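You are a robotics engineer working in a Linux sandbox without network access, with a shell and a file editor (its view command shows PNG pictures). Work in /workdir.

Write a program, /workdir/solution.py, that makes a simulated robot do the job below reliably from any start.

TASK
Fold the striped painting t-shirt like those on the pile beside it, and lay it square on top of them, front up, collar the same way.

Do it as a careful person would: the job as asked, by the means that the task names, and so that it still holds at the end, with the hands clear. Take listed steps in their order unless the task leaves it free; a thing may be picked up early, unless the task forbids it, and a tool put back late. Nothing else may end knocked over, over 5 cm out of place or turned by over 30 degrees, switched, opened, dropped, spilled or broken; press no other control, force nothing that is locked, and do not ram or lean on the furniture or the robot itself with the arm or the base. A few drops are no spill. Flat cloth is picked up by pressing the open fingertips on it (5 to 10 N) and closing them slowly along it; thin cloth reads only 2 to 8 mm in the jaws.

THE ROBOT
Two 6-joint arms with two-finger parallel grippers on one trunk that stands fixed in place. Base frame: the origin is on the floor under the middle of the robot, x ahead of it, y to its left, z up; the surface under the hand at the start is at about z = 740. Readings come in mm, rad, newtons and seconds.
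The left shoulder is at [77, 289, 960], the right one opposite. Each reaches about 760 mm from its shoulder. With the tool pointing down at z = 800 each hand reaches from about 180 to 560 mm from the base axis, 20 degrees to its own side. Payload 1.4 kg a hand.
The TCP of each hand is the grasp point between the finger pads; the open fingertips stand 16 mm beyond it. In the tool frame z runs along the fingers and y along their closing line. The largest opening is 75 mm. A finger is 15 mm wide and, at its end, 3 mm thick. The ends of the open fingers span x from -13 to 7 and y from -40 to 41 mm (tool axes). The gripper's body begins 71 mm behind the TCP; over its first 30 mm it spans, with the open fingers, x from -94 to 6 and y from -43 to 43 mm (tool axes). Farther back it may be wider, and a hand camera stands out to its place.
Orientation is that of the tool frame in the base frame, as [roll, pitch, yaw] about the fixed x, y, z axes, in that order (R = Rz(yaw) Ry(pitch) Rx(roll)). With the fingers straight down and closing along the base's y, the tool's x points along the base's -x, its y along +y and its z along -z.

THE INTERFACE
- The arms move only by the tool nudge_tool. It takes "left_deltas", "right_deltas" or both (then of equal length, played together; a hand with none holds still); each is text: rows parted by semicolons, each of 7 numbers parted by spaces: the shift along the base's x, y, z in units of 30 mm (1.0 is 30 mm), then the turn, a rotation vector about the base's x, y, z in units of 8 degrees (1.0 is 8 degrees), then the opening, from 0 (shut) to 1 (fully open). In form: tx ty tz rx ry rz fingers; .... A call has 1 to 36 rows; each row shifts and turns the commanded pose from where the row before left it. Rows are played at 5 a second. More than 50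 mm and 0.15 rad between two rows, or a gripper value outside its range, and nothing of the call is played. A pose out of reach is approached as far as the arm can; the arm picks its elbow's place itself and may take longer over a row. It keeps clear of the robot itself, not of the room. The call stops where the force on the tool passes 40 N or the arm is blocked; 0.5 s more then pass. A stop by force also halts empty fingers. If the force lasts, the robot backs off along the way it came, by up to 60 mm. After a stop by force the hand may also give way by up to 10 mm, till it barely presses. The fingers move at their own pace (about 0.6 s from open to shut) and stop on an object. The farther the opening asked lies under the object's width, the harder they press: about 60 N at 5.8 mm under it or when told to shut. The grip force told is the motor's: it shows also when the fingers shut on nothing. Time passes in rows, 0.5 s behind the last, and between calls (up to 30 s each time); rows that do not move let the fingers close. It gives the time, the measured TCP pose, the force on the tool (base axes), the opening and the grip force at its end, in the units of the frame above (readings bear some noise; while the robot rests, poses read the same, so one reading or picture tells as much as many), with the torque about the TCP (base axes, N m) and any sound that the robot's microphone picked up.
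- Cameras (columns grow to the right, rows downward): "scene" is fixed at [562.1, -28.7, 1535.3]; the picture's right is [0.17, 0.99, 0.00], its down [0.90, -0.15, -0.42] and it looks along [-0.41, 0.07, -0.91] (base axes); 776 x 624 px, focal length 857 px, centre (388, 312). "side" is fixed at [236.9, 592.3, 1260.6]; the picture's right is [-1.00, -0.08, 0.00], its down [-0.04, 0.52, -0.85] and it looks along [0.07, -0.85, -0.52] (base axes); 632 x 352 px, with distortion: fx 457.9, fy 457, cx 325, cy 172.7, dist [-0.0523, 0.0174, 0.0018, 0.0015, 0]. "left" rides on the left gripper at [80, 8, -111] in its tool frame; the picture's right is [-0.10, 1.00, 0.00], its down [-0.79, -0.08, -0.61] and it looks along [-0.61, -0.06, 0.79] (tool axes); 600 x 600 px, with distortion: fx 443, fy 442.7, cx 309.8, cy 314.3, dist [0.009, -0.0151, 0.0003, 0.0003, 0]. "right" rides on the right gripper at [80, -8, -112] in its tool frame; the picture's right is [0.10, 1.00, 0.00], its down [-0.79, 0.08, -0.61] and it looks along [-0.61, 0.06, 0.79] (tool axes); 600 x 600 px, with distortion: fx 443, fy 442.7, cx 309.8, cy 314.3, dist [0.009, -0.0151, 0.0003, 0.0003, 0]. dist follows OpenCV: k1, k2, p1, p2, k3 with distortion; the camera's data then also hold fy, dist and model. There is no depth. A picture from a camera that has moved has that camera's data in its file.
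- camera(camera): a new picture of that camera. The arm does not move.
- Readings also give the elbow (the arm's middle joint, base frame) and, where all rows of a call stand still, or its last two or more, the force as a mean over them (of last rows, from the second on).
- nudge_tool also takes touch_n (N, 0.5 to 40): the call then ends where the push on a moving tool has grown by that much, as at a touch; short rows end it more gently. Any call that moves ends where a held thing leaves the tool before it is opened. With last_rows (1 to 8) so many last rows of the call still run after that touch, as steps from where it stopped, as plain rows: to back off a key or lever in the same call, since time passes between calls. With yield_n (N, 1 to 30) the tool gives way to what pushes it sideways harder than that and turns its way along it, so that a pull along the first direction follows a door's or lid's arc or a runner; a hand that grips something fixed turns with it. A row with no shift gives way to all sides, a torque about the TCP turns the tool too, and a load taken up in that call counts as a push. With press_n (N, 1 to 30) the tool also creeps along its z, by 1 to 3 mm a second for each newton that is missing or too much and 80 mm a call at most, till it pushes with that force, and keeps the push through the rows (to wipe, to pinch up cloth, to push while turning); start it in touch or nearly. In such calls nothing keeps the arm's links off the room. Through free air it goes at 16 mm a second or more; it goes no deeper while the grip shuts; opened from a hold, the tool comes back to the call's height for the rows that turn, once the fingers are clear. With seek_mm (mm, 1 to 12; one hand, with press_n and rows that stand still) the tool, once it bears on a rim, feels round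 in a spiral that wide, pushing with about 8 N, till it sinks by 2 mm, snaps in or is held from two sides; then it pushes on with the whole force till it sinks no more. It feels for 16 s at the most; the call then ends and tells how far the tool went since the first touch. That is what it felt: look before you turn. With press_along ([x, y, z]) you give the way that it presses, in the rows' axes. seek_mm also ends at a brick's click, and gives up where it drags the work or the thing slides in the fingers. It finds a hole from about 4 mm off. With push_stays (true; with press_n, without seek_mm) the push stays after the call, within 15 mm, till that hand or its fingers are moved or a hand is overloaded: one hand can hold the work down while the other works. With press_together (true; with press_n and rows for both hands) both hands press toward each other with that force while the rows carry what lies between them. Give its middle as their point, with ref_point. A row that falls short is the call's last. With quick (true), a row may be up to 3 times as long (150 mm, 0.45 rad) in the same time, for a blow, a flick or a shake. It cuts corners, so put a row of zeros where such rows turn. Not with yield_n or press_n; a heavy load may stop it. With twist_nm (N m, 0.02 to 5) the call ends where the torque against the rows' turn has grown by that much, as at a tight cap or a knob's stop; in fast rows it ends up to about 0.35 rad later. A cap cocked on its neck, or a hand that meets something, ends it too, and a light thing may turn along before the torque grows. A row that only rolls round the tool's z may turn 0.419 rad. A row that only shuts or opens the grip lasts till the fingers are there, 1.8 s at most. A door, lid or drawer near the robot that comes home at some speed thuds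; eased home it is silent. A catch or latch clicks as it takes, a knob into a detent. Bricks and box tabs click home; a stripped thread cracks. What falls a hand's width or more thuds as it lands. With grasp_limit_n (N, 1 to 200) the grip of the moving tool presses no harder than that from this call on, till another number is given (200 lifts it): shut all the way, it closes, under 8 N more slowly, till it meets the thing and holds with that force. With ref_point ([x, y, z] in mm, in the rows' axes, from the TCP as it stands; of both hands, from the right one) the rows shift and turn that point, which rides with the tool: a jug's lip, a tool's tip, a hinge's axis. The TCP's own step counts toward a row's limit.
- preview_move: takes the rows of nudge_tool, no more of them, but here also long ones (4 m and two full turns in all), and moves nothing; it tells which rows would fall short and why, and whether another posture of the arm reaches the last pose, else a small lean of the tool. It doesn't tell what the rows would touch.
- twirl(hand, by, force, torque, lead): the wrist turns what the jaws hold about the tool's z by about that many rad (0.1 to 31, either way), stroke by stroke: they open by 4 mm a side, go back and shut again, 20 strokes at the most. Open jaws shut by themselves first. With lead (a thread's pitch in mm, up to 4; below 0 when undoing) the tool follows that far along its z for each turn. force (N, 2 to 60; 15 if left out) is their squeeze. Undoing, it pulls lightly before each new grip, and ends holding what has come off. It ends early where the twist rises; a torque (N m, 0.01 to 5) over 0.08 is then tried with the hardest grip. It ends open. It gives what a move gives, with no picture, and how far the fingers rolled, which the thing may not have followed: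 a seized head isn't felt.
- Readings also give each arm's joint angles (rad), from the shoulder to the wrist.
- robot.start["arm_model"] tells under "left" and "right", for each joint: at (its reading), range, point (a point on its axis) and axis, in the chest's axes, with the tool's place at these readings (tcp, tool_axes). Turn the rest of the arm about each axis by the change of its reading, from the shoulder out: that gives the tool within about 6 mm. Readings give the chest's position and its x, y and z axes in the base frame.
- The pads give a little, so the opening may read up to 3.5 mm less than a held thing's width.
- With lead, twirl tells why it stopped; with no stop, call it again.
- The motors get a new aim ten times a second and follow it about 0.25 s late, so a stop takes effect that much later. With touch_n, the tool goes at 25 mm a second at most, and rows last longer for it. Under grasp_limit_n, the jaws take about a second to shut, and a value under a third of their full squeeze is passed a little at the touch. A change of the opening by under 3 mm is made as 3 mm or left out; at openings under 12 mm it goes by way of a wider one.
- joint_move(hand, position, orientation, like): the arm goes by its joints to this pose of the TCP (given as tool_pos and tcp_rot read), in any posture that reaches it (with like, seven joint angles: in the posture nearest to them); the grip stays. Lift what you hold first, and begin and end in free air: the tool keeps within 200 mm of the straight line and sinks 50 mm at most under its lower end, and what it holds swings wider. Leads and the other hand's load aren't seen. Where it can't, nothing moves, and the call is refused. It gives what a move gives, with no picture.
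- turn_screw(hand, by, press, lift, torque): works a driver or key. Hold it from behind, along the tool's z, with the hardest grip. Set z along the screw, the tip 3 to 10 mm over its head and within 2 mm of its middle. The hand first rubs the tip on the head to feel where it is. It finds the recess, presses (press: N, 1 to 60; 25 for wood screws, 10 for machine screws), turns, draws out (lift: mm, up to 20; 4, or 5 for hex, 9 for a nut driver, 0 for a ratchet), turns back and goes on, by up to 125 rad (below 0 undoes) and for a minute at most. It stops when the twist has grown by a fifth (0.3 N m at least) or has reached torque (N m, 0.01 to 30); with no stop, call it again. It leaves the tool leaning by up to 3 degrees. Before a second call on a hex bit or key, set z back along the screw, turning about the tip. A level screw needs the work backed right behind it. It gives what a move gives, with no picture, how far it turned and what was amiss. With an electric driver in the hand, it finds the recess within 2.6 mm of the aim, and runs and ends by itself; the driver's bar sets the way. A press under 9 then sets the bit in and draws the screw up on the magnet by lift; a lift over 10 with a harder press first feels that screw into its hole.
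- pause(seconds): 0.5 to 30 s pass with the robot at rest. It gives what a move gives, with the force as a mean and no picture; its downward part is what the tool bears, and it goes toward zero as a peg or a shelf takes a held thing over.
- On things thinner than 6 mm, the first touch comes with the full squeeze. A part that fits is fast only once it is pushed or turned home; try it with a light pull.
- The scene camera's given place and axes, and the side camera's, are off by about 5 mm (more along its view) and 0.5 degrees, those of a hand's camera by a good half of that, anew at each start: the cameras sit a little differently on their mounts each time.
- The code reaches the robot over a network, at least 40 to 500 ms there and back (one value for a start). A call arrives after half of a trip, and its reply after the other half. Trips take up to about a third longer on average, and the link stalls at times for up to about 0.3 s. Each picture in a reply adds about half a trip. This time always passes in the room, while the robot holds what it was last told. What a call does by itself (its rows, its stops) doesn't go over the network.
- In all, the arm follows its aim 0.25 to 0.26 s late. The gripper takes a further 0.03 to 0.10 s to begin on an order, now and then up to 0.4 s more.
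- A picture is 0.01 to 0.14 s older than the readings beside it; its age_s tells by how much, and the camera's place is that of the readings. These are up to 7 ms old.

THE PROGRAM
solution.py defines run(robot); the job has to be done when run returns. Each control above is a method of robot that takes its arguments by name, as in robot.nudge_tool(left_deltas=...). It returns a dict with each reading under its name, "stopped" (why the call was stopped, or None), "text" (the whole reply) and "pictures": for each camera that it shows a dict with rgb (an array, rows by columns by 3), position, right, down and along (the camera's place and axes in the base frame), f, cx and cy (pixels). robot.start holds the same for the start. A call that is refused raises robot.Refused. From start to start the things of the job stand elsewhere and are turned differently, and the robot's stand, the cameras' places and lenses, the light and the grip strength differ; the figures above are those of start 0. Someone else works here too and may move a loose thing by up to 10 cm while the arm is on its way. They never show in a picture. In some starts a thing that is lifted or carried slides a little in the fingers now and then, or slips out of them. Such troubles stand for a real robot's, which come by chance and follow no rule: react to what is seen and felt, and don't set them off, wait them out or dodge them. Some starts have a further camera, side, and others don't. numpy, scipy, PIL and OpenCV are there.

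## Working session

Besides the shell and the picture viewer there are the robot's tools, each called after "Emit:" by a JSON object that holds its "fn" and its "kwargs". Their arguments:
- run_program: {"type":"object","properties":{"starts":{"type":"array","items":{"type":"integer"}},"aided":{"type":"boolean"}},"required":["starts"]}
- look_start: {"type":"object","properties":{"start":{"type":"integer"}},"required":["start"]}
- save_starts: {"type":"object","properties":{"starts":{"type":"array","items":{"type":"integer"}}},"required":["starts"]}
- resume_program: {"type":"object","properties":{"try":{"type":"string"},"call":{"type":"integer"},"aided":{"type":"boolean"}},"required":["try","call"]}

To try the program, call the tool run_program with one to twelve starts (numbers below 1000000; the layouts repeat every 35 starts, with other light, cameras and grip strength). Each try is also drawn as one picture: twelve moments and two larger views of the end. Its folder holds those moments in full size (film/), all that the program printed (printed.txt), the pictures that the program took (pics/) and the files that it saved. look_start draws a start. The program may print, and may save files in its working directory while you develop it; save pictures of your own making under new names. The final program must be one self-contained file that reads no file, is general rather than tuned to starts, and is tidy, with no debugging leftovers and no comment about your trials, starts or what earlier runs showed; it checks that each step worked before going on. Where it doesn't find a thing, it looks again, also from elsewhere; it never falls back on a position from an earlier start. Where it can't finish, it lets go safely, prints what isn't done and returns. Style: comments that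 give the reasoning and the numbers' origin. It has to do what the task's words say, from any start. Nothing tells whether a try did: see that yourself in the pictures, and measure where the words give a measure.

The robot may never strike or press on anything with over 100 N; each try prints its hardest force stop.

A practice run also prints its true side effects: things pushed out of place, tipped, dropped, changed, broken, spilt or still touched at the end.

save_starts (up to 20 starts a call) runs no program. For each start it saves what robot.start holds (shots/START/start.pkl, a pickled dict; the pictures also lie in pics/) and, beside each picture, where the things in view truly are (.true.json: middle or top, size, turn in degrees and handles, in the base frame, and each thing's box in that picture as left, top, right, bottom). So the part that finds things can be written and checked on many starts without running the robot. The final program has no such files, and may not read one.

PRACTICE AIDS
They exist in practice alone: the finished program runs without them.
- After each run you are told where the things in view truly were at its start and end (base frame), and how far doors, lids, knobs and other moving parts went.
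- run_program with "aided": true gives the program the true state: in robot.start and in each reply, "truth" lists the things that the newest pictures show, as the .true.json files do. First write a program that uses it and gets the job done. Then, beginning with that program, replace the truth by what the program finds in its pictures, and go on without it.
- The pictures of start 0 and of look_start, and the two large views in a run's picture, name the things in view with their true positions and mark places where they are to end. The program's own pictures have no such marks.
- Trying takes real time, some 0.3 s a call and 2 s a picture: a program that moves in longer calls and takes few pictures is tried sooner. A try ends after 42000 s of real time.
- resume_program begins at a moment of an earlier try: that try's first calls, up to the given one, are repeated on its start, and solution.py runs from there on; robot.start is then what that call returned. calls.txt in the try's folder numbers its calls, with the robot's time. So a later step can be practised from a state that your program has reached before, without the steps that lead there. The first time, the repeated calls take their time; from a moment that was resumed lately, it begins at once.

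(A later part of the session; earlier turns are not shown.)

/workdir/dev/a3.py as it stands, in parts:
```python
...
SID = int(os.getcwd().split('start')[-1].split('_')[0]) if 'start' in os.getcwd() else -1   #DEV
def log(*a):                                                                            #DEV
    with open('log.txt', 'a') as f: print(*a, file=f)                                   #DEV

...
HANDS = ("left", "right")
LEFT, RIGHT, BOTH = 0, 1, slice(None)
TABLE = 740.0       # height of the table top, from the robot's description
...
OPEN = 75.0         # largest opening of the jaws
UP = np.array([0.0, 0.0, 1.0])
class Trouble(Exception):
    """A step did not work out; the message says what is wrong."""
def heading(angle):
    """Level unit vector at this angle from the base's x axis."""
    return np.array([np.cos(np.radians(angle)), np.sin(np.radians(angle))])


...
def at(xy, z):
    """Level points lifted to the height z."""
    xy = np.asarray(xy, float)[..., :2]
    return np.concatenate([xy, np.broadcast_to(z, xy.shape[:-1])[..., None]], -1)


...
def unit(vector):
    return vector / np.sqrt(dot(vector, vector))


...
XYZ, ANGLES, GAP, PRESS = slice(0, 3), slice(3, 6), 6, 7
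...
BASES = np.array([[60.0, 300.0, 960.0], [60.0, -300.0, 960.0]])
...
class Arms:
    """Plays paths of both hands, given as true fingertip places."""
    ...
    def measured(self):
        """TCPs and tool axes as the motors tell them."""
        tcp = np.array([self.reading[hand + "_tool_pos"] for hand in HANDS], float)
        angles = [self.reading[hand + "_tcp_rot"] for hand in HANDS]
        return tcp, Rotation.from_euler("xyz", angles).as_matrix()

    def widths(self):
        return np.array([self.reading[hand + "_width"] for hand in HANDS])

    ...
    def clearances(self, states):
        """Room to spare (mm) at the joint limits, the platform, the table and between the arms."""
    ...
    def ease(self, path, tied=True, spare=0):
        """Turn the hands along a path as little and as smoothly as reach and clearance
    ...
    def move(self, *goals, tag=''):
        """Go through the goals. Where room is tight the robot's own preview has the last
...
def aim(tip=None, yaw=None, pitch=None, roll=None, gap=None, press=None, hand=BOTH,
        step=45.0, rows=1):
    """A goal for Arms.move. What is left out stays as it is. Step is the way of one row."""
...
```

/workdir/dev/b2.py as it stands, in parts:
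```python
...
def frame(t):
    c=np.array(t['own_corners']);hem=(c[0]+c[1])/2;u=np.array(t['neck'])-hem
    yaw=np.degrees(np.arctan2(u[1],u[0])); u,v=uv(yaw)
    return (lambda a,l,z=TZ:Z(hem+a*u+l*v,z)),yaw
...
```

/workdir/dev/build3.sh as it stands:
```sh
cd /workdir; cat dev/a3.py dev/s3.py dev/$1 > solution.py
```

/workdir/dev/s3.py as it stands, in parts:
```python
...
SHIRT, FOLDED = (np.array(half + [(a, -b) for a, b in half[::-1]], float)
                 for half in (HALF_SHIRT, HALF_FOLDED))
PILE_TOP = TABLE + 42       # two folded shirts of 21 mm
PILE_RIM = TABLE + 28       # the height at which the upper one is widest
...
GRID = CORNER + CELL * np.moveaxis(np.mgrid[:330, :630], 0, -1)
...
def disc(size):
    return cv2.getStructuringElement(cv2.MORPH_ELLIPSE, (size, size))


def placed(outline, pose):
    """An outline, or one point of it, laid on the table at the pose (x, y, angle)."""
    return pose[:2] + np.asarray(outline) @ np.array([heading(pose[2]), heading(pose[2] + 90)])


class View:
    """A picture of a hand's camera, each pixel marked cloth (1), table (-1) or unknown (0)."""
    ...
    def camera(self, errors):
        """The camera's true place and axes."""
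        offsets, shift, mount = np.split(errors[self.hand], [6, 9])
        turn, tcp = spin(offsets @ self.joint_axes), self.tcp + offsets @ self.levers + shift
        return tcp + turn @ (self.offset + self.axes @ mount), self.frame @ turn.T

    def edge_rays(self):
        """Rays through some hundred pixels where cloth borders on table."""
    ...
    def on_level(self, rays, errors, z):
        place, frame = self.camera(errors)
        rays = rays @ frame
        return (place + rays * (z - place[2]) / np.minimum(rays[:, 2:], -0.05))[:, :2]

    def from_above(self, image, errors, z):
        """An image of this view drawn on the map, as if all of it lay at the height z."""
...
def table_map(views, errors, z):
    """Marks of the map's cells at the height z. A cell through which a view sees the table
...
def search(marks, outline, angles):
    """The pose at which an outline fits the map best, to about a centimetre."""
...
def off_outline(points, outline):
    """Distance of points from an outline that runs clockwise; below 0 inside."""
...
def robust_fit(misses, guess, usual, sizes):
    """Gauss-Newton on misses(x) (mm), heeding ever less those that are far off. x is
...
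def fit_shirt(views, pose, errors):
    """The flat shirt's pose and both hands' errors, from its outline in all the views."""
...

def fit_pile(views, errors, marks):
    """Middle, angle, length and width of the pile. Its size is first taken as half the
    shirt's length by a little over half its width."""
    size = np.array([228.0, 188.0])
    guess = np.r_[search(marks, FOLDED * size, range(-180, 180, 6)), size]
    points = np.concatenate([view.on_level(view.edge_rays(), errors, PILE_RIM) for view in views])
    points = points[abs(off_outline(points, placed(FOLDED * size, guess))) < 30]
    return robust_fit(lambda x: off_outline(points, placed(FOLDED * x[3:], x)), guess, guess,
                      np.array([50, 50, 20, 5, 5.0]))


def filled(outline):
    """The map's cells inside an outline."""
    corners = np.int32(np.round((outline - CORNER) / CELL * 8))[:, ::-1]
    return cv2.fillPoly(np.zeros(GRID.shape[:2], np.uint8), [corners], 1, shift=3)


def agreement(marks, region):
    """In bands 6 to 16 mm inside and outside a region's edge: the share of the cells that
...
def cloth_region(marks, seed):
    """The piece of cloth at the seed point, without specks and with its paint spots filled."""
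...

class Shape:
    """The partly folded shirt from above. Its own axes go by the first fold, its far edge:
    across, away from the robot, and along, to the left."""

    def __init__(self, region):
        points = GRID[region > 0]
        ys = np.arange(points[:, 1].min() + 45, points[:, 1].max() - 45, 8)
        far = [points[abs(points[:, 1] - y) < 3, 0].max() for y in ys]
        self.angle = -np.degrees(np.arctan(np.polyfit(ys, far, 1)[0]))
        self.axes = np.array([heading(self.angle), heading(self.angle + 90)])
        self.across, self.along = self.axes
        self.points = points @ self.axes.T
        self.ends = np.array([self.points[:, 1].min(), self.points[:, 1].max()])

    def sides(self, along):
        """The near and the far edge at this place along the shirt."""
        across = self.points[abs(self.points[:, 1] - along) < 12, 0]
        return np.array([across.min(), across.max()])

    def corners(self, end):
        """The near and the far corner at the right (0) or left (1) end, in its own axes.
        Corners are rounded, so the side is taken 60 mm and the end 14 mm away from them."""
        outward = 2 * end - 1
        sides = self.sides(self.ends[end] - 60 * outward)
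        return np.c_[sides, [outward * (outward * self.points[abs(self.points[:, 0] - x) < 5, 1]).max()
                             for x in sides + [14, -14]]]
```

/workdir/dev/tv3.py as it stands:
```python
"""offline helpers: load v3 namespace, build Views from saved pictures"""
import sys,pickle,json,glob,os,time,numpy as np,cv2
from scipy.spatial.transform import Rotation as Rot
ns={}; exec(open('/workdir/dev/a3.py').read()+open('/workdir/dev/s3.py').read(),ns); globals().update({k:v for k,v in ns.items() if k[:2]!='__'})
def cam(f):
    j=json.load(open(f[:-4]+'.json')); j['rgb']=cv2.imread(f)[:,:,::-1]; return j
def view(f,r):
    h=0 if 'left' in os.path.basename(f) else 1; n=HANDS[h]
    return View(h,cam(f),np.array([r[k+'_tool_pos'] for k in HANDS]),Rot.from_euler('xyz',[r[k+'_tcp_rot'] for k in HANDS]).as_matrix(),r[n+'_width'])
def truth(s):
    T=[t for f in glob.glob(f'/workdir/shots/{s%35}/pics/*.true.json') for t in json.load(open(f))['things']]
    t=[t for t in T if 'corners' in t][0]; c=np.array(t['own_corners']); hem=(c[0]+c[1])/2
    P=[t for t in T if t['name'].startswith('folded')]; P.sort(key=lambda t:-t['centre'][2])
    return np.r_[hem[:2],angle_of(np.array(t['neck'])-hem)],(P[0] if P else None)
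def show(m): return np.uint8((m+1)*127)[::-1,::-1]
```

```bash
cd /workdir && cp dev/s3.py dev/s3_013.py && cp dev/a3.py dev/a3_013.py && python3 - <<'EOF'
s=open('dev/s3.py').read()
old=s[s.index('def fit_pile'):s.index('def filled')]
new='''def fit_pile(views, errors, guess, z=PILE_RIM):
    """Middle, angle, length and width of the pile, from the edges near a guess at these."""
    points = np.concatenate([view.on_level(view.edge_rays(), errors, z) for view in views])
    points = points[abs(off_outline(points, placed(FOLDED * guess[3:], guess))) < 30]
    return robust_fit(lambda x: off_outline(points, placed(FOLDED * x[3:], x)), guess, guess,
                      np.array([50, 50, 20, 5, 5.0]))


'''
s=s.replace(old,new)
old=s[s.index('\n\nclass Shape'):s.index('    def sides')]
new='''
class Shape:
    """The partly folded shirt from above. Its own axes go by the first fold, its far edge:
    across, away from the robot, and along, to the left."""

    def __init__(self, region, angle):
        for _ in range(2):
            self.turn_to(region, angle)
            stations = np.arange(self.ends[0] + 60, self.ends[1] - 30, 8)
            far = [self.sides(along)[1] for along in stations]
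            angle -= np.degrees(np.arctan(np.polyfit(stations, far, 1)[0]))
        self.turn_to(region, angle)

    def turn_to(self, region, angle):
        self.angle, self.axes = angle, np.array([heading(angle), heading(angle + 90)])
        self.across, self.along = self.axes
        self.points = GRID[region > 0] @ self.axes.T
        self.ends = np.array([self.points[:, 1].min(), self.points[:, 1].max()])

'''
s=s.replace(old,new)
open('dev/s3.py','w').write(s)
EOF
cat > dev/f3.py <<'EOF'
DRY = globals().get('DRY', False)
def V(*a): return np.array(a, float)
def snap(arms, hands=(LEFT, RIGHT)):
    tcps, axes = arms.measured()
    return [View(k, arms.robot.camera(camera=HANDS[k])["pictures"][HANDS[k]], tcps, axes, arms.widths()[k]) for k in hands]
def pics(arms, *cs):
    for c in cs:
        try: arms.robot.camera(camera=c)
        except arms.robot.Refused: pass
NTOP = [0]
def savetop(arms, views, z, name, region=None, dots=()):
    W = np.array([v.from_above(cv2.erode(np.float32(v.marks != 0), disc(3)) + .002, arms.errors, z) for v in views])
    W = W / np.array([1 + (np.linalg.norm(GRID - v.camera(arms.errors)[0][:2], axis=2) / 200) ** 6 for v in views])
    im = (np.array([v.from_above(v.rgb, arms.errors, z) for v in views]) * W[..., None]).sum(0) / (W.sum(0)[..., None] + 1e-12)
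    im = cv2.resize(np.uint8(np.clip(im, 0, 255)), None, fx=2, fy=2, interpolation=cv2.INTER_CUBIC)
    if region is not None: cv2.drawContours(im, [2 * c for c in cv2.findContours(region, 0, 1)[0]], -1, (0, 255, 0), 1)
    NTOP[0] += 1; cv2.imwrite('top%d_%s.png' % (NTOP[0], name), im[::-1, ::-1, ::-1])
    pickle.dump((arms.errors, [(v.hand, v.tcp, v.axes) for v in views]), open('top%d.pkl' % NTOP[0], 'wb'))
def look(arms, middle=(410, 30), angle=0, gaps=(OPEN,)):
    views = []
    for gap in gaps:
        arms.move(aim(pair(V(*middle), 1000, angle + 90, 410), V(-90, 90) + angle, 0, 0, gap, 0), tag='look'); views += snap(arms)
    return views
def cloth(arms, frame, z, name, fake):
    views = look(arms, placed((-115, 170), frame), frame[2], (0, OPEN)); pics(arms, 'scene', 'side')
    region = filled(placed(V(*fake), frame)) if DRY else cloth_region(table_map(views, arms.errors, z), placed((-70, 170), frame))
    savetop(arms, views, z + 4, name, region); s = Shape(region, frame[2])
    log('    SHAPE', name, 'angle %.1f' % s.angle, 'ends', s.ends, 'corners', s.corners(0).ravel(), s.corners(1).ravel(), 'widths', np.array([np.ptp(s.sides(a)) for a in np.linspace(*s.ends + [50, -25], 5)]))
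    return s
def pile_views(arms, spots):
    views = []
    for x, y in spots:
        arms.move(aim([x, y, 1050], 90, -20, 0, OPEN, hand=RIGHT), tag='see pile'); views += snap(arms, [RIGHT])
    return views
def see_pile(arms, name, guess=None, z=PILE_RIM):
    views = pile_views(arms, [(370, -300), (370, -470)] if guess is None else [guess[:2] + [20, -10]])
    if DRY: return V(*PILE0[:2], 1, 227, 187) if guess is None else guess
    marks = table_map(views, arms.errors, z)
    if guess is None:
        marks[GRID[..., 1] > -190] = 0; size = V(228, 188); g = np.r_[search(marks, FOLDED * size, range(-180, 180, 6)), size]
    else:
        marks *= cv2.dilate(filled(placed(FOLDED * guess[3:], guess)), disc(41)); g = np.r_[search(marks, FOLDED * guess[3:], guess[2] + np.arange(-32, 33, 4)), guess[3:]]
    pile = fit_pile(views, arms.errors, g, z); region = filled(placed(FOLDED * pile[3:], pile))
    log('    PILE', name, pile, 'meant', guess, 100 * V(*agreement(marks, region))); savetop(arms, views, z + 10, name, region)
    return pile
def pinch(arms, spots, yaw, pitch, gap, force, shift=0, z=TABLE, via=(), hover=None, least=1):
    shift = shift + np.zeros((2, 2))
    states = np.array([aim(at(p, h), yaw, pitch, 0, gap, f)[0] for p, h, f in ((spots, z + 36, 0), (spots, z, force), (spots + shift, z, force))])
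    angles = arms.ease(states, tied=False)[1, :, ANGLES]; log('    pinch', spots.ravel(), angles.ravel(), 'off yaw', angles[:, 0] - yaw)
    lean = np.sin(np.radians(angles[:, 1])); z = z + 1 + np.maximum(7 * lean, -16 * lean)
    lead = (5 - 14 * np.maximum(lean, 0))[:, None] * unit(spots - BASES[:, :2])
    arms.move(*via, aim(at(spots + lead, z + 36), *angles.T, gap), tag='hover')
    views = snap(arms)
    if hover: spots = hover(views)
    todo = np.array([0, 1])
    for more in (0, 3, 5):
        p, h, s = (spots + lead)[todo], z[todo], shift[todo]; H = dict(hand=todo)
        again = [aim(at(p, h + 2), press=0, rows=2, **H), aim(at(p, h + 8), gap=gap + 2 * more, rows=3, **H)] if more else []
        arms.move(*again, aim(at(p, h + 16), *angles[todo].T, **H), aim(at(p, h), press=force + more, rows=3, **H), aim(), aim(at(p + s, h), gap=0, rows=6, **H), aim(), tag='pinch')
        pics(arms, 'left', 'right'); todo = np.flatnonzero(arms.widths() < least)
        if not len(todo): break
        log('    RETRY', todo)
    if arms.widths().min() < 1: raise Trouble('pinch missed')
    return spots + shift
def edge_pinch(arms, edges, inward, gap, out, force, yaw, pitch, **kw):
    return pinch(arms, edges + inward * (gap / 2 - out), yaw, pitch, gap, force, shift=inward * 0.4 * gap, **kw)
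def release(arms, sweep=0, gap=30, up=70):
    tips = arms.state[:, XYZ] + at(sweep + np.zeros((2, 2)), 0); pics(arms, 'scene', 'left', 'right')
    arms.move(aim(gap=gap), aim(tips, step=14), aim(tips + up * UP), tag='release')
def pair(middle, z, angle, span):
    return at(middle + np.outer([.5, -.5], span * heading(angle)), z)
def calibrate(arms):
    views = look(arms)
    pose = TRUE if DRY else search(table_map(views, arms.errors, TABLE + 2), SHIRT, range(-180, 180, 6))
    arms.move(aim([[540, 210, 880], [350, 60, 900]], [-45, 30], [15, 20], 0), tag='cal'); views += snap(arms)
    arms.move(aim([[400, 190, 950], [400, -130, 950]], [-20, 20], 0, 0), aim([[390, 10, 900], [520, -130, 880]], [-45, 45], [25, 15], 0), tag='cal'); views += snap(arms)
    if not DRY:
        for _ in range(2): pose, arms.errors = fit_shirt(views, pose, arms.errors)
        log('    shirt', pose, [int(100 * agreement(table_map([v], arms.errors, TABLE + 2), filled(placed(SHIRT, pose)))[1]) for v in views], np.degrees(arms.errors[:, :6]).ravel())
        savetop(arms, views, TABLE + 2, 'cal', filled(placed(SHIRT, pose)))
    return views, pose
LINE = 99
def wanted_shift(pose, dx):
    shifts = np.moveaxis(np.mgrid[-100:101:4, -100:101:4], 0, -1).reshape(-1, 2)
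    near, far = (placed((a, -LINE), pose) + shifts for a in (30, 385))
    lack = np.maximum([np.hypot(*(far - BASES[RIGHT, :2]).T) - 600, np.hypot(*(near - BASES[LEFT, :2]).T) - 490 - np.maximum(near[:, 0] - 260, 0), 2 * (215 + 1.8 * dx - near[:, 0])], 0)
    cost = (lack ** 2).sum(0) + (shifts ** 2 * [.01, .04]).sum(1)
    return shifts[cost.argmin()]
def slide(arms, pose, shift, force):
    spots = np.array([next(p for p in placed([(a, l) for a in range(28, 200, 4)], pose) if p[0] + shift[0] > 215) for l in (115, -115)])
    log('    SLIDE', shift, spots.ravel())
    arms.move(aim(at(spots + [40, 0], 860), [-60, 60], 0, 0, 50), aim(at(spots, TABLE + 20)), aim(at(spots, TABLE + 1), press=force, rows=3), aim(),
              aim(at(spots + 1.1 * shift, TABLE + 1), step=10), aim(), aim(at(spots + 1.1 * shift, TABLE + 20), press=0, rows=3), aim(at(spots + [40, 0], 880)), tag='slide')
def R1(arms, views, pose, gap, force, frame):
    a1 = next(a for a in range(385, 200, -5) if np.linalg.norm(placed((a, -LINE), pose) - BASES[RIGHT, :2]) < 608)
    grips = [(30, -LINE), (a1, -LINE)]; span = a1 - 30 + 2; yaw0 = pose[2] + V(-20, 10); log('    far grip', a1)
    def refit(new):
        if DRY: return spots
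        p, arms.errors = fit_shirt(views + new, pose, arms.errors)
        log('    shirt', p, [int(100 * agreement(table_map([v], arms.errors, TABLE + 2), filled(placed(SHIRT, p)))[1]) for v in views + new], np.degrees(arms.errors[:, :6]).ravel())
        return placed(grips, p)
    spots = placed(grips, pose)
    spots = pinch(arms, spots, yaw0, [0, 0], gap, force, hover=refit, via=[aim(at(spots + [[30, 70], [0, -50]], 850), yaw0, 0, 0, gap)], least=2.4)
    m = spots.mean(0); a0 = pose[2] + 180; a2 = frame[2] + 90; yaw0 = arms.state[:, 3]; L = LINE + 166 - (gap / 2 - 4)
    def P(m, z, f=1, **kw):
        return aim(pair(V(*m), z, a0 + (a2 - a0) * f, span), yaw0 * (1 - f) + (frame[2] - V(90, 60)) * f, 0 if z > 800 or f > .5 else None, 0, press=0, **{'step': 38, **kw})
    G = lambda x: placed((x, 356 - span / 2), frame); x0 = -290
    T = [P(m, 785, 0, rows=2), P(m + [0, 50], 850, .2), P((m + [380, 90]) / 2, 910, .42), P(G(-150) - [20, 90], 970, .68), P(G(x0 - 12), 1085), P(G(x0 - 37), 1092), aim(), P(G(x0), TABLE + L + 12)]
    T += [P(G(x0 + d), TABLE + h) for d, h in lay(L, -x0 - L - 5, .5)] + [P(G(0), 762)]
    arms.move(*T, tag='R1'); release(arms, gap=26)
def lay(L, drag, mu=.7):
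    out = []
    for f in (.06, .15, .26, .38, .5, .66):
        a = mu * f * L; s = L - f * L; out.append((f * L + a * np.arcsinh(s / a) + drag * min(1, f / .5), np.hypot(s, a) - a))
    return out
def S3(arms, gap, out, sweep, frame, W=182):
    s = cloth(arms, frame, 746, 'R1', [(23, 386), (23, -40), (-120, -62), (-315, 47), (-262, 140), (-229, 125), (-229, 386)])
    (near, end), (far, _) = s.corners(1); score = s.points @ [-1, -.25]; cuff = s.points[score > score.max() - 3].mean(0)
    e = np.array([(near, end - 13), cuff]); n = s.across; yaw = s.angle + V(-90, 90)
    fold = V(far, s.sides(cuff[1])[1]) - e[:, 0] - W + [-3, 1]; e = e @ s.axes; log('    edges', e.ravel(), 'fold', fold)
    E = edge_pinch(arms, e, n, gap, out, 7, yaw, 0, via=[aim(at(e + 30 * n, 860), yaw, 0, 0, gap)])
    way = 2 * fold - 2 * (gap - out)
    arms.move(*[aim(at(E + np.outer(t * way, n), TABLE + V(14, 18) + h * .36 * way), press=0, step=25) for t, h in ((.03, .35), (.25, .85), (.5, 1), (.78, .65), (1, 0))], tag='S3')
    release(arms, n * sweep)
def aside(arms): arms.move(aim([360, 240, 1000], -45, 0, 0, hand=LEFT), tag='aside')
def push(arms, pile, goal, lean=0):
    s = np.sign(goal[1] - pile[1]); R = dict(hand=RIGHT); yaw = goal[2] - 90 * s
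    spot = lambda pose, off, z: at(placed((3, -s * (pile[4] / 2 + off)), pose), z)
    arms.move(aim(spot(pile, 34, 900), yaw, 0, 0, OPEN, **R), aim(spot(pile, 34, 800), pitch=-lean, **R), aim(spot(pile, 34, 750), rows=3, **R),
              aim(spot(goal, 7, 750), step=22, **R), aim(spot(goal, 27, 752), **R), aim(spot(goal, 32, 860), **R), tag='push')
def turn(arms, poses, squeeze, lean=0):
    half = poses[0][4] / 2
    def H(pose, off, z, **kw): return aim(at(placed([(0, half + 10 + off), (0, -half - 7 - off)], pose), z), pose[2] - 90, [35, -lean], 0, [0, OPEN], **kw)
    a, b = poses[0], poses[-1]
    arms.move(H(a, 40, 900), H(a, 26, 800), H(a, 26, 750, rows=3), H(a, -squeeze, 750, step=9), aim(), tag='clamp'); pics(arms, 'scene', 'side')
    between = [p + (q - p) * t for p, q in zip(poses, poses[1:]) for t in np.linspace(0, 1, 2 + int(abs(q - p)[2] / 6))[1:]]
    arms.move(*[H(p, -squeeze, 750, step=18) for p in between], aim(), tag='turn'); pics(arms, 'scene', 'side')
    arms.move(H(b, 22, 750, step=10), H(b, 30, 800), H(b, 40, 890), tag='unclamp')
def S4(arms, s, pile, gap, out, lift, roll, sweep, zrel, sf, mu=.6):
    c = s.corners(0); c[:, 1] = c[:, 1].mean(); e = c @ s.axes
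    yaw = s.angle + V(-45, 42); inward = heading(yaw + 90).T; pitch = [20, 8]
    E = edge_pinch(arms, e, inward, gap, out, 8, yaw, pitch, z=TABLE + 1, via=[aim(at(e + [[-30, 110], [0, 0]], 880), yaw, pitch, 0, gap)], least=1.5)
    span = np.linalg.norm(E[0] - E[1]); m = E.mean(0); off = m @ s.across - s.sides(s.ends.mean()).mean()
    free = s.ends[1] - m @ s.along; q = np.arange(50, free - 5); a = mu * (free - q); i = np.argmin(abs(np.hypot(q, a) - a - lift))
    reach = free - q[i] + a[i] * np.arcsinh(q[i] / a[i]) + 14; log('    S4 free %.0f span %.0f off %.0f reach %.0f' % (free, span, off, reach))
    G = lambda t: placed((pile[3] / 2 - t, -off), pile)
    def Q(m, z, angle, yaw, pitch, roll=0, step=30, **kw): return aim(pair(m, z, angle + 180, span), angle + V(*yaw), pitch, roll, press=0, step=step, **kw)
    A = pile[2] - 90; T = PILE_TOP; y0 = (-45, 42)
    arms.move(Q(m, 785, s.angle, y0, None, rows=2), Q(m - 4 * s.along, 900, s.angle, y0, [30, 12]), Q(m - 15 * s.along, 990, s.angle, y0, [35, 15]), Q(G(60), T + lift, A, y0, [45, 15]),
              Q(G(22 + reach), T + lift, A, y0, [55, 15], step=22), tag='drag'); pics(arms, 'scene', 'side', 'left', 'right')
    y1 = (-10, 40)
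    arms.move(Q(G(232), T + 200, A, y0, [50, 15]), Q(G(sf + 150), T + 180, A, (-35, 42), [40, 15], roll / 3), Q(G(sf + 65), T + 105, A, y1, [25, 12], roll), Q(G(sf), T + zrel, A, y1, [20, 12], roll, step=22), tag='S4')
    release(arms, heading(pile[2]) * sweep)
def result(arms, pile, name):
    views = pile_views(arms, [pile[:2] + [20, dy] for dy in (70, -30, -110)])
    if DRY: return
    region = cloth_region(table_map(views, arms.errors, PILE_TOP + 8), pile[:2]); P = (GRID[region > 0] - pile[:2]) @ np.array([heading(pile[2]), heading(pile[2] + 90)]).T
    log('    RESULT', name, P.min(0) + pile[3:] / 2, P.max(0) - pile[3:] / 2); savetop(arms, views, PILE_TOP + 20, name, filled(placed(FOLDED * pile[3:], pile)))
ST = [1, 2, 7, 8, 5, 22, 18, 17, 3, 9, 25, 4]
def run(robot):
    arms = Arms(robot); k = ST.index(SID) if SID in ST else SID % 12
    try:
        views, pose = calibrate(arms)
        aside(arms); home = see_pile(arms, 'pile')
        dx = max(0, min(placed(SHIRT, pose)[:, 0].min(), home[0] - home[3] / 2) - 258); frame = V(530 + dx, 0, -13)
        shift = wanted_shift(pose, dx)
        if np.hypot(*shift) > 20:
            slide(arms, pose, shift, 5)
            if DRY: TRUE[:2] += shift
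            views, pose = calibrate(arms)
        v4 = [(40, 10, 250, 0, 28, 42, 20), (40, 10, 285, -30, 35, 38, 20), (44, 10, 250, -30, 35, 38, 20), (36, 10, 285, 0, 28, 42, 20)][k % 4]; squeeze = (8, 12, 5)[k % 3]
        log('VARIANT', v4, squeeze, 'dx', dx)
        R1(arms, views, pose, 46, 9, frame); S3(arms, 44, 10, 0, frame)
        s = cloth(arms, frame, 748, 'S3', [(23, 386), (23, -40), (-69, -64), (-161, -40), (-161, 386)])
        goal = np.r_[V(s.sides(s.ends.mean()).mean(), s.ends[0] - 25 - home[3] / 2) @ s.axes, s.angle + 90, home[3:]]
        mid = home.copy(); mid[1] = goal[1] - 45; clear = goal.copy(); clear[:2] -= 35 * s.along
        aside(arms); push(arms, home, mid); pile = see_pile(arms, 'pushed', mid)
        turn(arms, [pile, clear, goal], squeeze); aside(arms); pile = see_pile(arms, 'turned', goal)
        S4(arms, s, pile, *v4)
        aside(arms); result(arms, pile, 'done'); pics(arms, 'scene', 'side')
        turn(arms, [pile, mid], squeeze, 10); aside(arms); pile = see_pile(arms, 'back', mid, PILE_RIM + 6)
        push(arms, pile, home, 15); result(arms, home, 'home'); pics(arms, 'scene', 'side')
        arms.move(aim([home[0], home[1] - 130, 850], 90, 25, 0, hand=RIGHT), tag='sideview'); pics(arms, 'right')
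    except Trouble as e: log('FAILED', e); pics(arms, 'scene', 'side', 'left', 'right')
EOF
bash dev/build3.sh f3.py; python3 dev/dry3.py 1 '.' 2>&1 | grep -v '^\[\|off \[' | cut -c1-220; grep -v '^\[\|off \[' /tmp/dry/start1/log.txt | tail -n +26 | cut -c1-220
```

```text
numpy/_core/fromnumeric.py:3860: RuntimeWarning: Mean of empty slice.
  return _methods._mean(a, axis=axis, dtype=dtype,
numpy/_core/_methods.py:144: RuntimeWarning: invalid value encountered in divide
  ret = ret.dtype.type(ret / rcount)
1 time 175 cpu 6.4
.. look slack/stand/table/gap [  8. 165. 279. 141.] rows [8, 0, 0, 0] of 12 end [ 410.  235. 1000.  -90.    2.    3.  410. -175. 1000.   90.    1.   -4.]
.. cal slack/stand/table/gap [ 11. 146. 217.  83.] rows [0, 7, 7, 7] of 8 end [540. 210. 880. -45.  15.   0. 350.  60. 900.  30.  20.   0.]
.. cal slack/stand/table/gap [  9. 169. 217.  86.] rows [4, 0, 9, 9] of 10 end [ 390.   10.  900.  -45.   25.    0.  520. -130.  880.   45.   15.    0.]
.. aside slack/stand/table/gap [  8. 189. 217. 107.] rows [5, 0, 0, 0] of 6 end [ 360.  240. 1000.  -45.    1.    1.  520. -130.  880.   45.   15.    0.]
.. see pile slack/stand/table/gap [  8. 238. 239. 255.] rows [7, 7, 0, 1] of 8 end [ 360.  240. 1000.  -45.    1.    1.  370. -300. 1050.   93.  -18.  -11.]
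.. see pile slack/stand/table/gap [  8. 238. 337. 352.] rows [3, 3, 3, 0] of 4 end [ 360.  240. 1000.  -45.    1.    1.  370. -470. 1050.   90.  -21.   -1.]
VARIANT (40, 10, 250, 0, 28, 42, 20) 8 dx 0
    far grip 385
    pinch [ 211.7 -110.   566.7 -103.8] [ -6.5 -23.9  -0.7  11.2  18.7   0. ] off yaw [12.5  0.2]
.. hover slack/stand/table/gap [ 6. 42. 80. 22.] rows [10, 14, 14, 13] of 15 end [ 213. -115.  783.   -6.  -24.   -2.  567. -104.  779.   11.   24.    0.]
.. pinch slack/stand/table/gap [ 8. 12. 48. 16.] rows [0, 11, 3, 0] of 12 end [ 213. -115.  747.   -6.  -22.   -1.  567. -104.  743.   11.   19.    0.]
.. R1 slack/stand/table/gap [ 7. 39. 66. 16.] rows [4, 1, 0, 2] of 42 end [ 610.  347.  762. -105.   -3.    5.  530.   -1.  762.  -76.   -4.    6.]
.. release slack/stand/table/gap [  8. 321.  89. 173.] rows [3, 2, 1, 0] of 4 end [ 610.  347.  832. -107.   -5.    7.  530.   -1.  832.  -78.   -6.    8.]
!! look slack/stand/table/gap [ -0. 246. 165. 184.] rows [12, 10, 0, 0] of 20 end [ 502.  391. 1000. -102.   -3.    7.  410.   -8. 1000.   80.   13.   -8.]
.. look slack/stand/table/gap [  7. 277. 327. 203.] rows [1, 1, 1, 1] of 2 end [ 502.  391. 1000. -104.   -6.    6.  410.   -8. 1000.   80.    9.  -13.]
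    SHAPE R1 angle -13.0 ends [ 56.8 507.3] corners [270.1 117.5 540.7  76.3] [286.9 506.4 540.8 507.1] widths [253.9 325.9 253.6 253.8 254.1]
    edges [390.5 416.2 235.5 116. ] fold [ 68.9 156.5]
    pinch [402.2 413.5 247.2 113.3] [-102.7   -2.3   -0.    77.     0.     0. ] off yaw [0.3 0. ]
.. hover slack/stand/table/gap [  8.  45. 111. 112.] rows [5, 7, 7, 7] of 8 end [ 407.  415.  778. -103.   -3.   -0.  249.  118.  777.   77.    1.   -1.]
.. pinch slack/stand/table/gap [ 8. 43. 75. 95.] rows [4, 3, 3, 3] of 12 end [ 424.  411.  742. -103.   -2.   -0.  266.  114.  741.   77.    0.    0.]
.. S3 slack/stand/table/gap [ 7. 65. 86. 99.] rows [15, 0, 0, 4] of 16 end [ 487.  394.  754. -103.   -2.   -0.  503.   54.  758.   80.   13.  -14.]
.. release slack/stand/table/gap [  8. 269.  86. 153.] rows [3, 0, 1, 0] of 4 end [ 487.  394.  824. -103.   -2.   -0.  503.   54.  828.   81.   14.  -17.]
.. look slack/stand/table/gap [  7. 268. 191. 168.] rows [4, 1, 0, 0] of 5 end [ 502.  391. 1000. -104.   -4.    6.  410.   -8. 1000.   78.   16.   -5.]
.. look slack/stand/table/gap [  7. 277. 326. 203.] rows [2, 2, 2, 2] of 3 end [ 502.  391. 1000. -105.   -6.    5.  410.   -8. 1000.   80.   10.  -12.]
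.. aside slack/stand/table/gap [  8. 238. 327.  66.] rows [4, 7, 0, 7] of 8 end [ 360.  240. 1000.  -46.    1.    2.  410.   -8. 1000.   80.   10.  -13.]
.. push slack/stand/table/gap [  8. 130.  87.  85.] rows [0, 38, 27, 0] of 43 end [ 360.  240. 1000.  -46.    1.    2.  335. -352.  860.  -89.    0.    0.]
.. see pile slack/stand/table/gap [  8. 154. 204. 250.] rows [16, 0, 0, 22] of 23 end [ 360.  240. 1000.  -46.    1.    2.  350. -236. 1050.   94.  -14.  -14.]
.. clamp slack/stand/table/gap [  8. 122.  46.  52.] rows [8, 27, 29, 33] of 35 end [ 328. -131.  750.  -89.   35.    0.  332. -319.  750.  -89.    0.   -0.]
.. turn slack/stand/table/gap [24. 12. 47. 31.] rows [14, 12, 0, 12] of 16 end [ 325. -160.  750.  -17.   29.   -2.  508. -202.  750.  -13.    0.    0.]
.. unclamp slack/stand/table/gap [ 7. 11. 71. 16.] rows [8, 3, 0, 8] of 9 end [ 278. -149.  890.  -16.   30.   -5.  554. -213.  890.  -16.   11.    9.]
.. aside slack/stand/table/gap [  8. 107. 217.  46.] rows [9, 0, 0, 0] of 10 end [ 360.  240. 1000.  -45.    1.    1.  554. -213.  890.  -17.   11.    9.]
.. see pile slack/stand/table/gap [  7. 238. 234. 204.] rows [6, 13, 0, 13] of 14 end [ 360.  240. 1000.  -45.    1.    1.  438. -191. 1050.   94.  -12.  -17.]
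    pinch [370.6  -1.  539.  -39.4] [-58.   20.    0.   29.   17.2  -0. ] off yaw [ 0. -0.]
.. hover slack/stand/table/gap [  7. 124. 108.  20.] rows [5, 11, 12, 12] of 13 end [371.  -1. 780. -58.  20.   0. 540. -39. 780.  31.  22.  -2.]
.. pinch slack/stand/table/gap [  9. 113.  77.  23.] rows [0, 3, 3, 10] of 12 end [384.   7. 744. -58.  20.   0. 532. -25. 744.  29.  17.  -0.]
    S4 free 413 span 151 off 0 reach 265
.. drag slack/stand/table/gap [  5. 132.  97.  16.] rows [9, 0, 0, 1] of 25 end [ 306. -333. 1032.  -60.   65.   -3.  452. -367. 1032.   29.   17.   -2.]
.. S4 slack/stand/table/gap [  8.  92. 154.  16.] rows [2, 14, 14, 14] of 15 end [ 366.  -73.  824.  -23.   21.   -2.  512. -107.  824.   28.   13.    1.]
.. release slack/stand/table/gap [  8.  91. 153.  16.] rows [4, 0, 2, 4] of 5 end [372. -46. 894. -23.  22.  -3. 519. -80. 894.  27.  17.   2.]
.. aside slack/stand/table/gap [  8. 165. 230.  32.] rows [6, 0, 0, 0] of 7 end [ 360.  240. 1000.  -45.    1.    1.  519.  -80.  894.   27.   17.    1.]
.. see pile slack/stand/table/gap [  7. 238. 246. 151.] rows [5, 4, 0, 9] of 10 end [ 360.  240. 1000.  -45.    1.    1.  438. -111. 1050.   96.   -3.  -19.]
.. see pile slack/stand/table/gap [  8. 238. 337. 164.] rows [3, 3, 2, 0] of 4 end [ 360.  240. 1000.  -45.    1.    1.  438. -211. 1050.   94.  -16.  -18.]
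.. see pile slack/stand/table/gap [  8. 238. 337. 237.] rows [2, 2, 2, 0] of 3 end [ 360.  240. 1000.  -45.    1.    1.  438. -291. 1050.   91.  -19.  -14.]
.. clamp slack/stand/table/gap [ 7. 12. 64. 15.] rows [22, 19, 24, 13] of 25 end [ 325. -160.  750.  -16.   28.   -2.  508. -202.  750.  -13.   -4.    0.]
.. turn slack/stand/table/gap [ 8. 12. 47. 28.] rows [1, 1, 14, 0] of 15 end [ 328. -131.  750.  -89.   35.   -0.  332. -319.  750.  -89.  -10.    0.]
.. unclamp slack/stand/table/gap [ 46. 122.  46.  97.] rows [7, 3, 2, 0] of 8 end [ 327.  -83.  890.  -89.   35.    0.  332. -367.  890.  -89.  -10.    0.]
.. aside slack/stand/table/gap [  8. 160. 211. 200.] rows [7, 0, 0, 0] of 8 end [ 360.  240. 1000.  -45.    1.    1.  332. -367.  890.  -89.  -10.    0.]
.. see pile slack/stand/table/gap [  7. 165. 219. 255.] rows [15, 0, 0, 22] of 23 end [ 360.  240. 1000.  -45.    1.    1.  350. -236. 1050.   94.  -13.  -14.]
.. push slack/stand/table/gap [  8. 125.  64. 116.] rows [0, 8, 10, 5] of 26 end [ 360.  240. 1000.  -45.    1.    1.  331. -299.  860.   91.  -15.    0.]
.. see pile slack/stand/table/gap [  8. 163. 210. 312.] rows [4, 0, 0, 0] of 5 end [ 360.  240. 1000.  -45.    1.    1.  350. -355. 1050.   92.  -20.   -8.]
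.. see pile slack/stand/table/gap [  8. 238. 337. 403.] rows [2, 0, 0, 0] of 3 end [ 360.  240. 1000.  -45.    1.    1.  350. -455. 1050.   90.  -21.   -1.]
.. see pile slack/stand/table/gap [  8. 238. 337. 480.] rows [1, 0, 0, 0] of 2 end [ 360.  240. 1000.  -45.    1.    1.  350. -535. 1050.   88.  -20.    0.]
.. sideview slack/stand/table/gap [  8. 144. 185. 499.] rows [5, 5, 5, 0] of 6 end [ 360.  240. 1000.  -45.    1.    1.  330. -555.  850.   70.   15.    4.]
```

```bash
cd /workdir && python3 dev/dry3.py 2,7,8,5,22,18,17,3,9,25,4,15,32,26,13 '!!|FAILED|SLIDE|far grip|off yaw' 2>/dev/null | awk '/off yaw/{n++; if(n>1) next} /time/{n=0} {print}' | grep -v '!! look' | cut -c1-200
```

```text
2 time 177 cpu 5.0
    far grip 385
    pinch [ 213.8  -51.8  563.  -115.4] [-29.7 -20.7  -0.1  -0.1  16.6   0.1] off yaw [0.6 0.2]
7 time 190 cpu 5.9
    SLIDE [-48 -12] [266.5 179.1 269.4 -55.1]
    far grip 385
    pinch [220.2 -51.  568.   20. ] [ -8.4 -20.3  -0.2  24.2  29.5   0.2] off yaw [0.1 2.7]
8 time 177 cpu 5.4
    far grip 375
    pinch [259.3 -41.4 604.1 -29.9] [-18.2  -6.3  -0.   12.5  31.7   0. ] off yaw [-0.1  0.6]
!! R1 slack/stand/table/gap [-30.  34.  65.  24.] rows [25, 0, 0, 0] of 41 end [ 610.  347.  762. -105.   -4.    3.  532.    9.  762.  -75.   -3.    8.]
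5 time 191 cpu 6.3
    SLIDE [-56  -4] [ 273.5   84.4  313.3 -148.9]
    far grip 385
    pinch [ 252.8 -137.5  578.7    3.4] [  6.8 -12.6  -0.3  34.8  35.1   0.1] off yaw [3.5 1.4]
!! pinch slack/stand/table/gap [ 7. 17. 40.  7.] rows [1, 12, 12, 1] of 13 end [ 255. -142.  745.    7.  -12.   -0.  576.    2.  745.   35.   36.    0.]
!! R1 slack/stand/table/gap [ 6. 38. 60.  2.] rows [16, 0, 0, 1] of 44 end [ 610.  347.  762. -105.   -3.    5.  530.   -1.  762.  -76.   -3.    6.]
22 time 175 cpu 5.0
    far grip 385
    pinch [208.  -38.4 561.4 -71.9] [-24.5 -23.   -0.1   4.9  19.3   0.1] off yaw [1.  0.3]
18 time 180 cpu 5.6
    far grip 385
    pinch [ 270.   -96.3  604.9 -214.1] [-39.4   0.    0.   -9.2  18.6   0. ] off yaw [0.  0.2]
!! R1 slack/stand/table/gap [-12.  35.  91.  41.] rows [24, 0, 41, 0] of 42 end [ 610.  347.  762. -105.   -3.    5.  530.   -1.  762.  -76.   -4.    6.]
17 time 188 cpu 6.6
    SLIDE [-56 -24] [272.6 193.8 272.1 -44.9]
    far grip 385
    pinch [213.8 -53.  556.   41.5] [ -8.7 -22.3   0.1  29.4  31.4   0.3] off yaw [-4.1  4. ]
!! pinch slack/stand/table/gap [ 7. 28. 37.  5.] rows [7, 4, 7, 7] of 13 end [216. -58. 747. -10. -27.   0. 554.  40. 745.  30.  29.   0.]
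3 time 179 cpu 6.1
    far grip 385
    pinch [ 292.3 -178.9  645.8 -147. ] [-31.5  14.1  -1.2  17.2  43.5   0.1] off yaw [-16.6   2.1]
9 time 192 cpu 6.4
    SLIDE [-52 -68] [328.1 214.6 320.9 -15.3]
    far grip 380
    pinch [271.4 -67.4 621.2 -78.3] [-21.7  -1.4  -0.    9.   30.4   0.1] off yaw [0.1 0.8]
!! see pile slack/stand/table/gap [  2. 238. 204. 261.] rows [15, 0, 0, 22] of 23 end [ 360.  240. 1000.  -46.    1.    2.  450. -236. 1050.   92.  -10.  -15.]
25 time 177 cpu 5.2
    far grip 385
    pinch [227.   60.  575.2  -9.4] [-31.6 -13.   -0.   -0.3  29.8   0.1] off yaw [-0.3  1. ]
!! R1 slack/stand/table/gap [-32.  39.  71.  55.] rows [23, 0, 0, 0] of 40 end [ 610.  347.  762. -104.   -2.    5.  530.   -1.  762.  -76.   -3.    6.]
4 time 188 cpu 5.8
    SLIDE [-68 -12] [284.3 197.7 286.  -34. ]
    far grip 385
    pinch [217.9 -29.9 570.   15.5] [-12.6 -19.9  -0.1  19.5  29.    0.2] off yaw [0.1 2.2]
!! R1 slack/stand/table/gap [-1. 38. 73. 15.] rows [40, 0, 0, 0] of 41 end [ 610.  347.  762. -105.   -3.    3.  530.   -1.  762.  -75.   -3.    5.]
15 time 191 cpu 6.4
    SLIDE [-52   8] [ 267.4   54.4  317.3 -173. ]
    far grip 385
    pinch [ 261.4 -149.4  592.2  -20.5] [10.  -7.5 -0.7 31.2 37.2 -0. ] off yaw [ 8.7 -0.1]
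!! R1 slack/stand/table/gap [ 3. 35. 56.  2.] rows [27, 0, 0, 1] of 44 end [ 610.  347.  762. -105.   -3.    5.  530.   -1.  762.  -76.   -3.    6.]
32 time 177 cpu 6.0
    far grip 385
    pinch [ 219.5 -150.7  569.1 -212. ] [  7.6 -22.2  -1.8   0.1  11.    0. ] off yaw [37.5  0. ]
26 time 173 cpu 5.4
    far grip 385
    pinch [200.3 -14.  555.2 -20.1] [-21.2 -25.2  -0.    9.3  22.5   0. ] off yaw [-0.2  0.3]
13 time 191 cpu 5.7
    SLIDE [-40  -4] [ 257.6   85.6  300.8 -140.4]
    far grip 385
    pinch [ 259.2 -128.4  605.4  -49.6] [-2.7 -8.4 -0.4 23.2 36.7  0. ] off yaw [4.5 0.4]
```

```bash
cd /workdir && cat > /tmp/feas.py <<'EOF'
import sys; sys.path.insert(0,'/workdir/dev')
from tv3 import *
class R: start=pickle.load(open('/workdir/shots/1/start.pkl','rb'))
A=Arms(R)
for th in (-15,0,10,20):
    print('theta',th,' cols x=',list(range(205,300,15)))
    for y in range(60,-200,-30):
        row=[]
        for x in range(205,300,15):
            near=np.array([x,y]); far=near+355*heading(th); spots=np.array([near,far]); yaw=th+np.array([-10,10])
            st=np.array([aim(at(spots,h),yaw,0,0,46,f)[0] for h,f in ((776,0),(740,9),(740,9))])
            e=A.ease(st,tied=False); r=[c.min() for c in A.clearances(e)]
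            row.append('%4.0f%4.0f p%2.0f g%3.0f%s'%(e[1,0,3]-th,e[1,1,3]-th,e[1,1,4],r[3],'!' if r[0]<3 or r[1]<5 or r[2]<5 else ' '))
        print('%5d'%y,'|'.join(row))
EOF
python3 /tmp/feas.py 2>/dev/null
```

```text
theta -15  cols x= [205, 220, 235, 250, 265, 280, 295]
   60  -10  11 p22 g 27 | -10  12 p25 g 42 | -10  12 p28 g 59 | -10  12 p31 g 72 | -10  13 p34 g 69 | -10  13 p38 g 62 | -10  14 p41 g 51 
   30  -10  10 p18 g 24 | -10  10 p21 g 40 | -10  11 p24 g 58 | -10  12 p27 g 75 | -10  11 p31 g 79 | -10  12 p34 g 72 | -10  11 p38 g 57 
    0  -10  10 p14 g 24 | -10  10 p17 g 37 | -10  10 p21 g 53 | -10  10 p24 g 66 | -10  11 p28 g 77 | -10  11 p31 g 77 | -10  12 p34 g 69 
  -30  -10  10 p12 g 27 | -10  10 p15 g 37 | -10  10 p18 g 44 | -10  10 p21 g 50 | -10  10 p25 g 60 | -10  11 p28 g 67 | -10  11 p32 g 68 
  -60  -10  10 p10 g 23 | -10  10 p13 g 24 | -10  10 p16 g 27 | -10  10 p19 g 35 | -10  10 p22 g 44 | -10  10 p26 g 51 | -10  12 p29 g 53 
  -90   -0  10 p 8 g 25 |  -5  10 p11 g 21 | -10  10 p14 g 15 | -10  10 p18 g 21 | -10  11 p21 g 31 | -10  10 p24 g 35 | -10  11 p28 g 37 
 -120   12  10 p 6 g 28 |  10  10 p 9 g 34 |   7  10 p13 g 29 | -12  10 p16 g 15 |  -9  10 p19 g 17 | -10  10 p22 g 21 | -10  10 p26 g 24 
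 -150   23  10 p 5 g 42 |  23  10 p 9 g 43 | -42  10 p13 g 15 | -33  10 p15 g 15 | -25  10 p18 g 14 | -15  10 p21 g 14 | -10  10 p25 g 18 
 -180   33  10 p 5 g 58 |  33  10 p 8 g 58 | -48  10 p16 g 15 | -41  10 p18 g 15 | -33  10 p20 g 15 | -26  10 p22 g 15 | -18  10 p26 g 14 
theta 0  cols x= [205, 220, 235, 250, 265, 280, 295]
   60  -10  13 p35 g 21 | -10  13 p38 g 23 | -10  11 p41 g 21 | -10  15 p44 g 16 | -10  22 p46 g 21 | -10  25 p49 g 26!| -10  27 p52 g 21!
   30  -10  11 p30 g 24 | -10  11 p34 g 24 | -10  12 p36 g 27 | -10  11 p40 g 29 | -10  13 p42 g 24 | -10  19 p45 g 27 | -10  23 p48 g 20!
    0  -10  10 p26 g 29 | -10  12 p29 g 29 | -10  11 p32 g 28 | -10  12 p35 g 32 | -10  12 p38 g 38 | -10  11 p42 g 35 | -10  17 p44 g 25 
  -30  -10  10 p22 g 25 | -10  10 p25 g 28 | -10  11 p28 g 29 | -10  11 p32 g 31 | -10  12 p35 g 37 | -10  12 p38 g 42 | -10  11 p41 g 34 
  -60  -10  10 p19 g 16 | -10  10 p22 g 14 | -11  10 p25 g 15 | -10  10 p28 g 16 | -10  11 p32 g 23 | -10  11 p35 g 27 | -10  11 p38 g 29 
  -90   -9  10 p17 g 15 |  -9  10 p21 g 14 |  -9  10 p25 g 14 |  -9  11 p28 g 14 |  -9  11 p31 g 14 |  -9  11 p32 g 14 | -10  11 p35 g 15 
 -120   -1  10 p15 g 15 |  -2  10 p19 g 15 |  -4  10 p23 g 15 |  -6  10 p28 g 14 |  -9  11 p32 g 14 |  -9  11 p35 g 14 |  -9  11 p37 g 13 
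 -150    9  10 p12 g 18 |   9  10 p16 g 15 |  10  10 p20 g 15 |   9  10 p24 g 15 |   6  10 p29 g 14 |  -0  11 p34 g 14 | -10  11 p40 g 12 
 -180   18  10 p10 g 22 |  20  10 p13 g 16 |  21  10 p17 g 15 |  21  10 p21 g 15 |  21  10 p26 g 14 | -38  11 p36 g 12 | -29  11 p38 g 12 
theta 10  cols x= [205, 220, 235, 250, 265, 280, 295]
   60   -4  19 p41 g 14 |  -7  23 p44 g  9 |  -0  26 p47 g  9!|   2  27 p50 g  8!|   1  27 p53 g  9!|  -2  26 p57 g  9!|  -7  25 p60 g  8!
   30   -4  16 p37 g 13 |  -4  16 p40 g 14 |  -7  18 p42 g 13 |  -9  23 p45 g  8 |  -5  24 p48 g  8!|  -5  24 p52 g 10!|  -5  23 p55 g 10!
    0   -5  13 p33 g 14 |  -4  15 p35 g 13 |  -5  15 p38 g 13 |  -6  14 p41 g 14 | -10  16 p44 g 15 |  -9  19 p47 g 14!|  -7  21 p51 g 10!
  -30  -10  11 p29 g 16 |  -6  12 p32 g 14 |  -6  14 p34 g 14 |  -7  14 p37 g 13 |  -9  14 p40 g 14 | -10  13 p44 g 18 | -10  16 p47 g 16 
  -60  -10  10 p24 g 17 |  -9  11 p27 g 14 |  -8  12 p30 g 12 |  -8  13 p33 g 12 |  -9  12 p36 g 14 |  -9  12 p40 g 15 | -10  12 p43 g 15 
  -90   -9  10 p22 g 15 |  -9  10 p26 g 14 |  -8  11 p29 g 14 |  -9  11 p32 g  9 |  -9  11 p36 g 10 |  -8  12 p39 g 12 |  -8  13 p44 g 14 
 -120   -9  10 p20 g 15 |  -9  10 p24 g 14 |  -9  10 p29 g 14 |  -9  10 p32 g 11 |  -9  11 p34 g  7 |  -8  11 p39 g  8 |  -7  12 p42 g  7 
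 -150    0  10 p17 g 15 |   0  10 p22 g 15 |   1  10 p26 g 14 |   0  10 p31 g 14 |  -0  10 p37 g 14 |  -3  11 p43 g 12 |  -4  13 p44 g  5 
 -180    9  10 p14 g 15 |  10  10 p19 g 15 |  12  10 p24 g 15 |  13  10 p29 g 14 |  14  10 p34 g 14 |  12  11 p40 g 13 | -35  14 p44 g  2 
theta 20  cols x= [205, 220, 235, 250, 265, 280, 295]
   60   -1  28 p48 g -2!|  14  25 p51 g  6!|  16  25 p54 g  5!|  17  24 p58 g  6!|  17  23 p61 g -0!|  10  22 p64 g -4!|  -1  20 p68 g -6!
   30    3  21 p43 g 12 |   2  24 p46 g  2 |  12  24 p49 g  4!|  16  23 p52 g  5!|  15  22 p55 g  5!|  13  22 p59 g -1!|  18  20 p62 g  2!
    0    3  17 p38 g 13 |   3  18 p41 g 12 |   1  21 p44 g 10 |   1  21 p47 g  4 |  -0  20 p50 g  1!|  16  18 p53 g  5!|  14  16 p56 g  5!
  -30    1  14 p34 g 12 |   3  16 p36 g 12 |   4  17 p39 g 12 |   3  18 p42 g 12 |   1  18 p45 g 10 |   1  17 p48 g  8!|   5  16 p52 g 10!
  -60   -5  12 p31 g 13 |   1  14 p32 g 12 |   3  16 p34 g 11 |   3  17 p37 g 10 |   1  18 p41 g  9 |  -1  18 p44 g 10 |  -4  17 p47 g  8!
  -90   -9  10 p25 g 13 |  -7  12 p28 g  9 |  -2  13 p31 g  8 |  -2  14 p34 g  6 |  -1  16 p40 g  7 |  -2  18 p44 g  7 |  -2  19 p45 g  2 
 -120   -9  10 p23 g 14 |  -9  10 p27 g 14 |  -9  10 p31 g  9 |  -8  11 p31 g -1 |  -6  12 p35 g -2 |  -3  16 p44 g  5 |   9  17 p39 g -1 
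 -150   -9  10 p21 g 15 |  -9  10 p25 g 14 |  -8  10 p30 g 14 |  -8  10 p34 g  6 |  -8  10 p39 g  4 |  -4  11 p40 g -0 |  -0  16 p43 g -1 
 -180   -0  10 p18 g 15 |   1  10 p23 g 15 |   3  10 p28 g 14 |   5  10 p34 g 14 |   9  10 p34 g 14 |  12  10 p36 g 12 |  15  10 p36 g  9 
```

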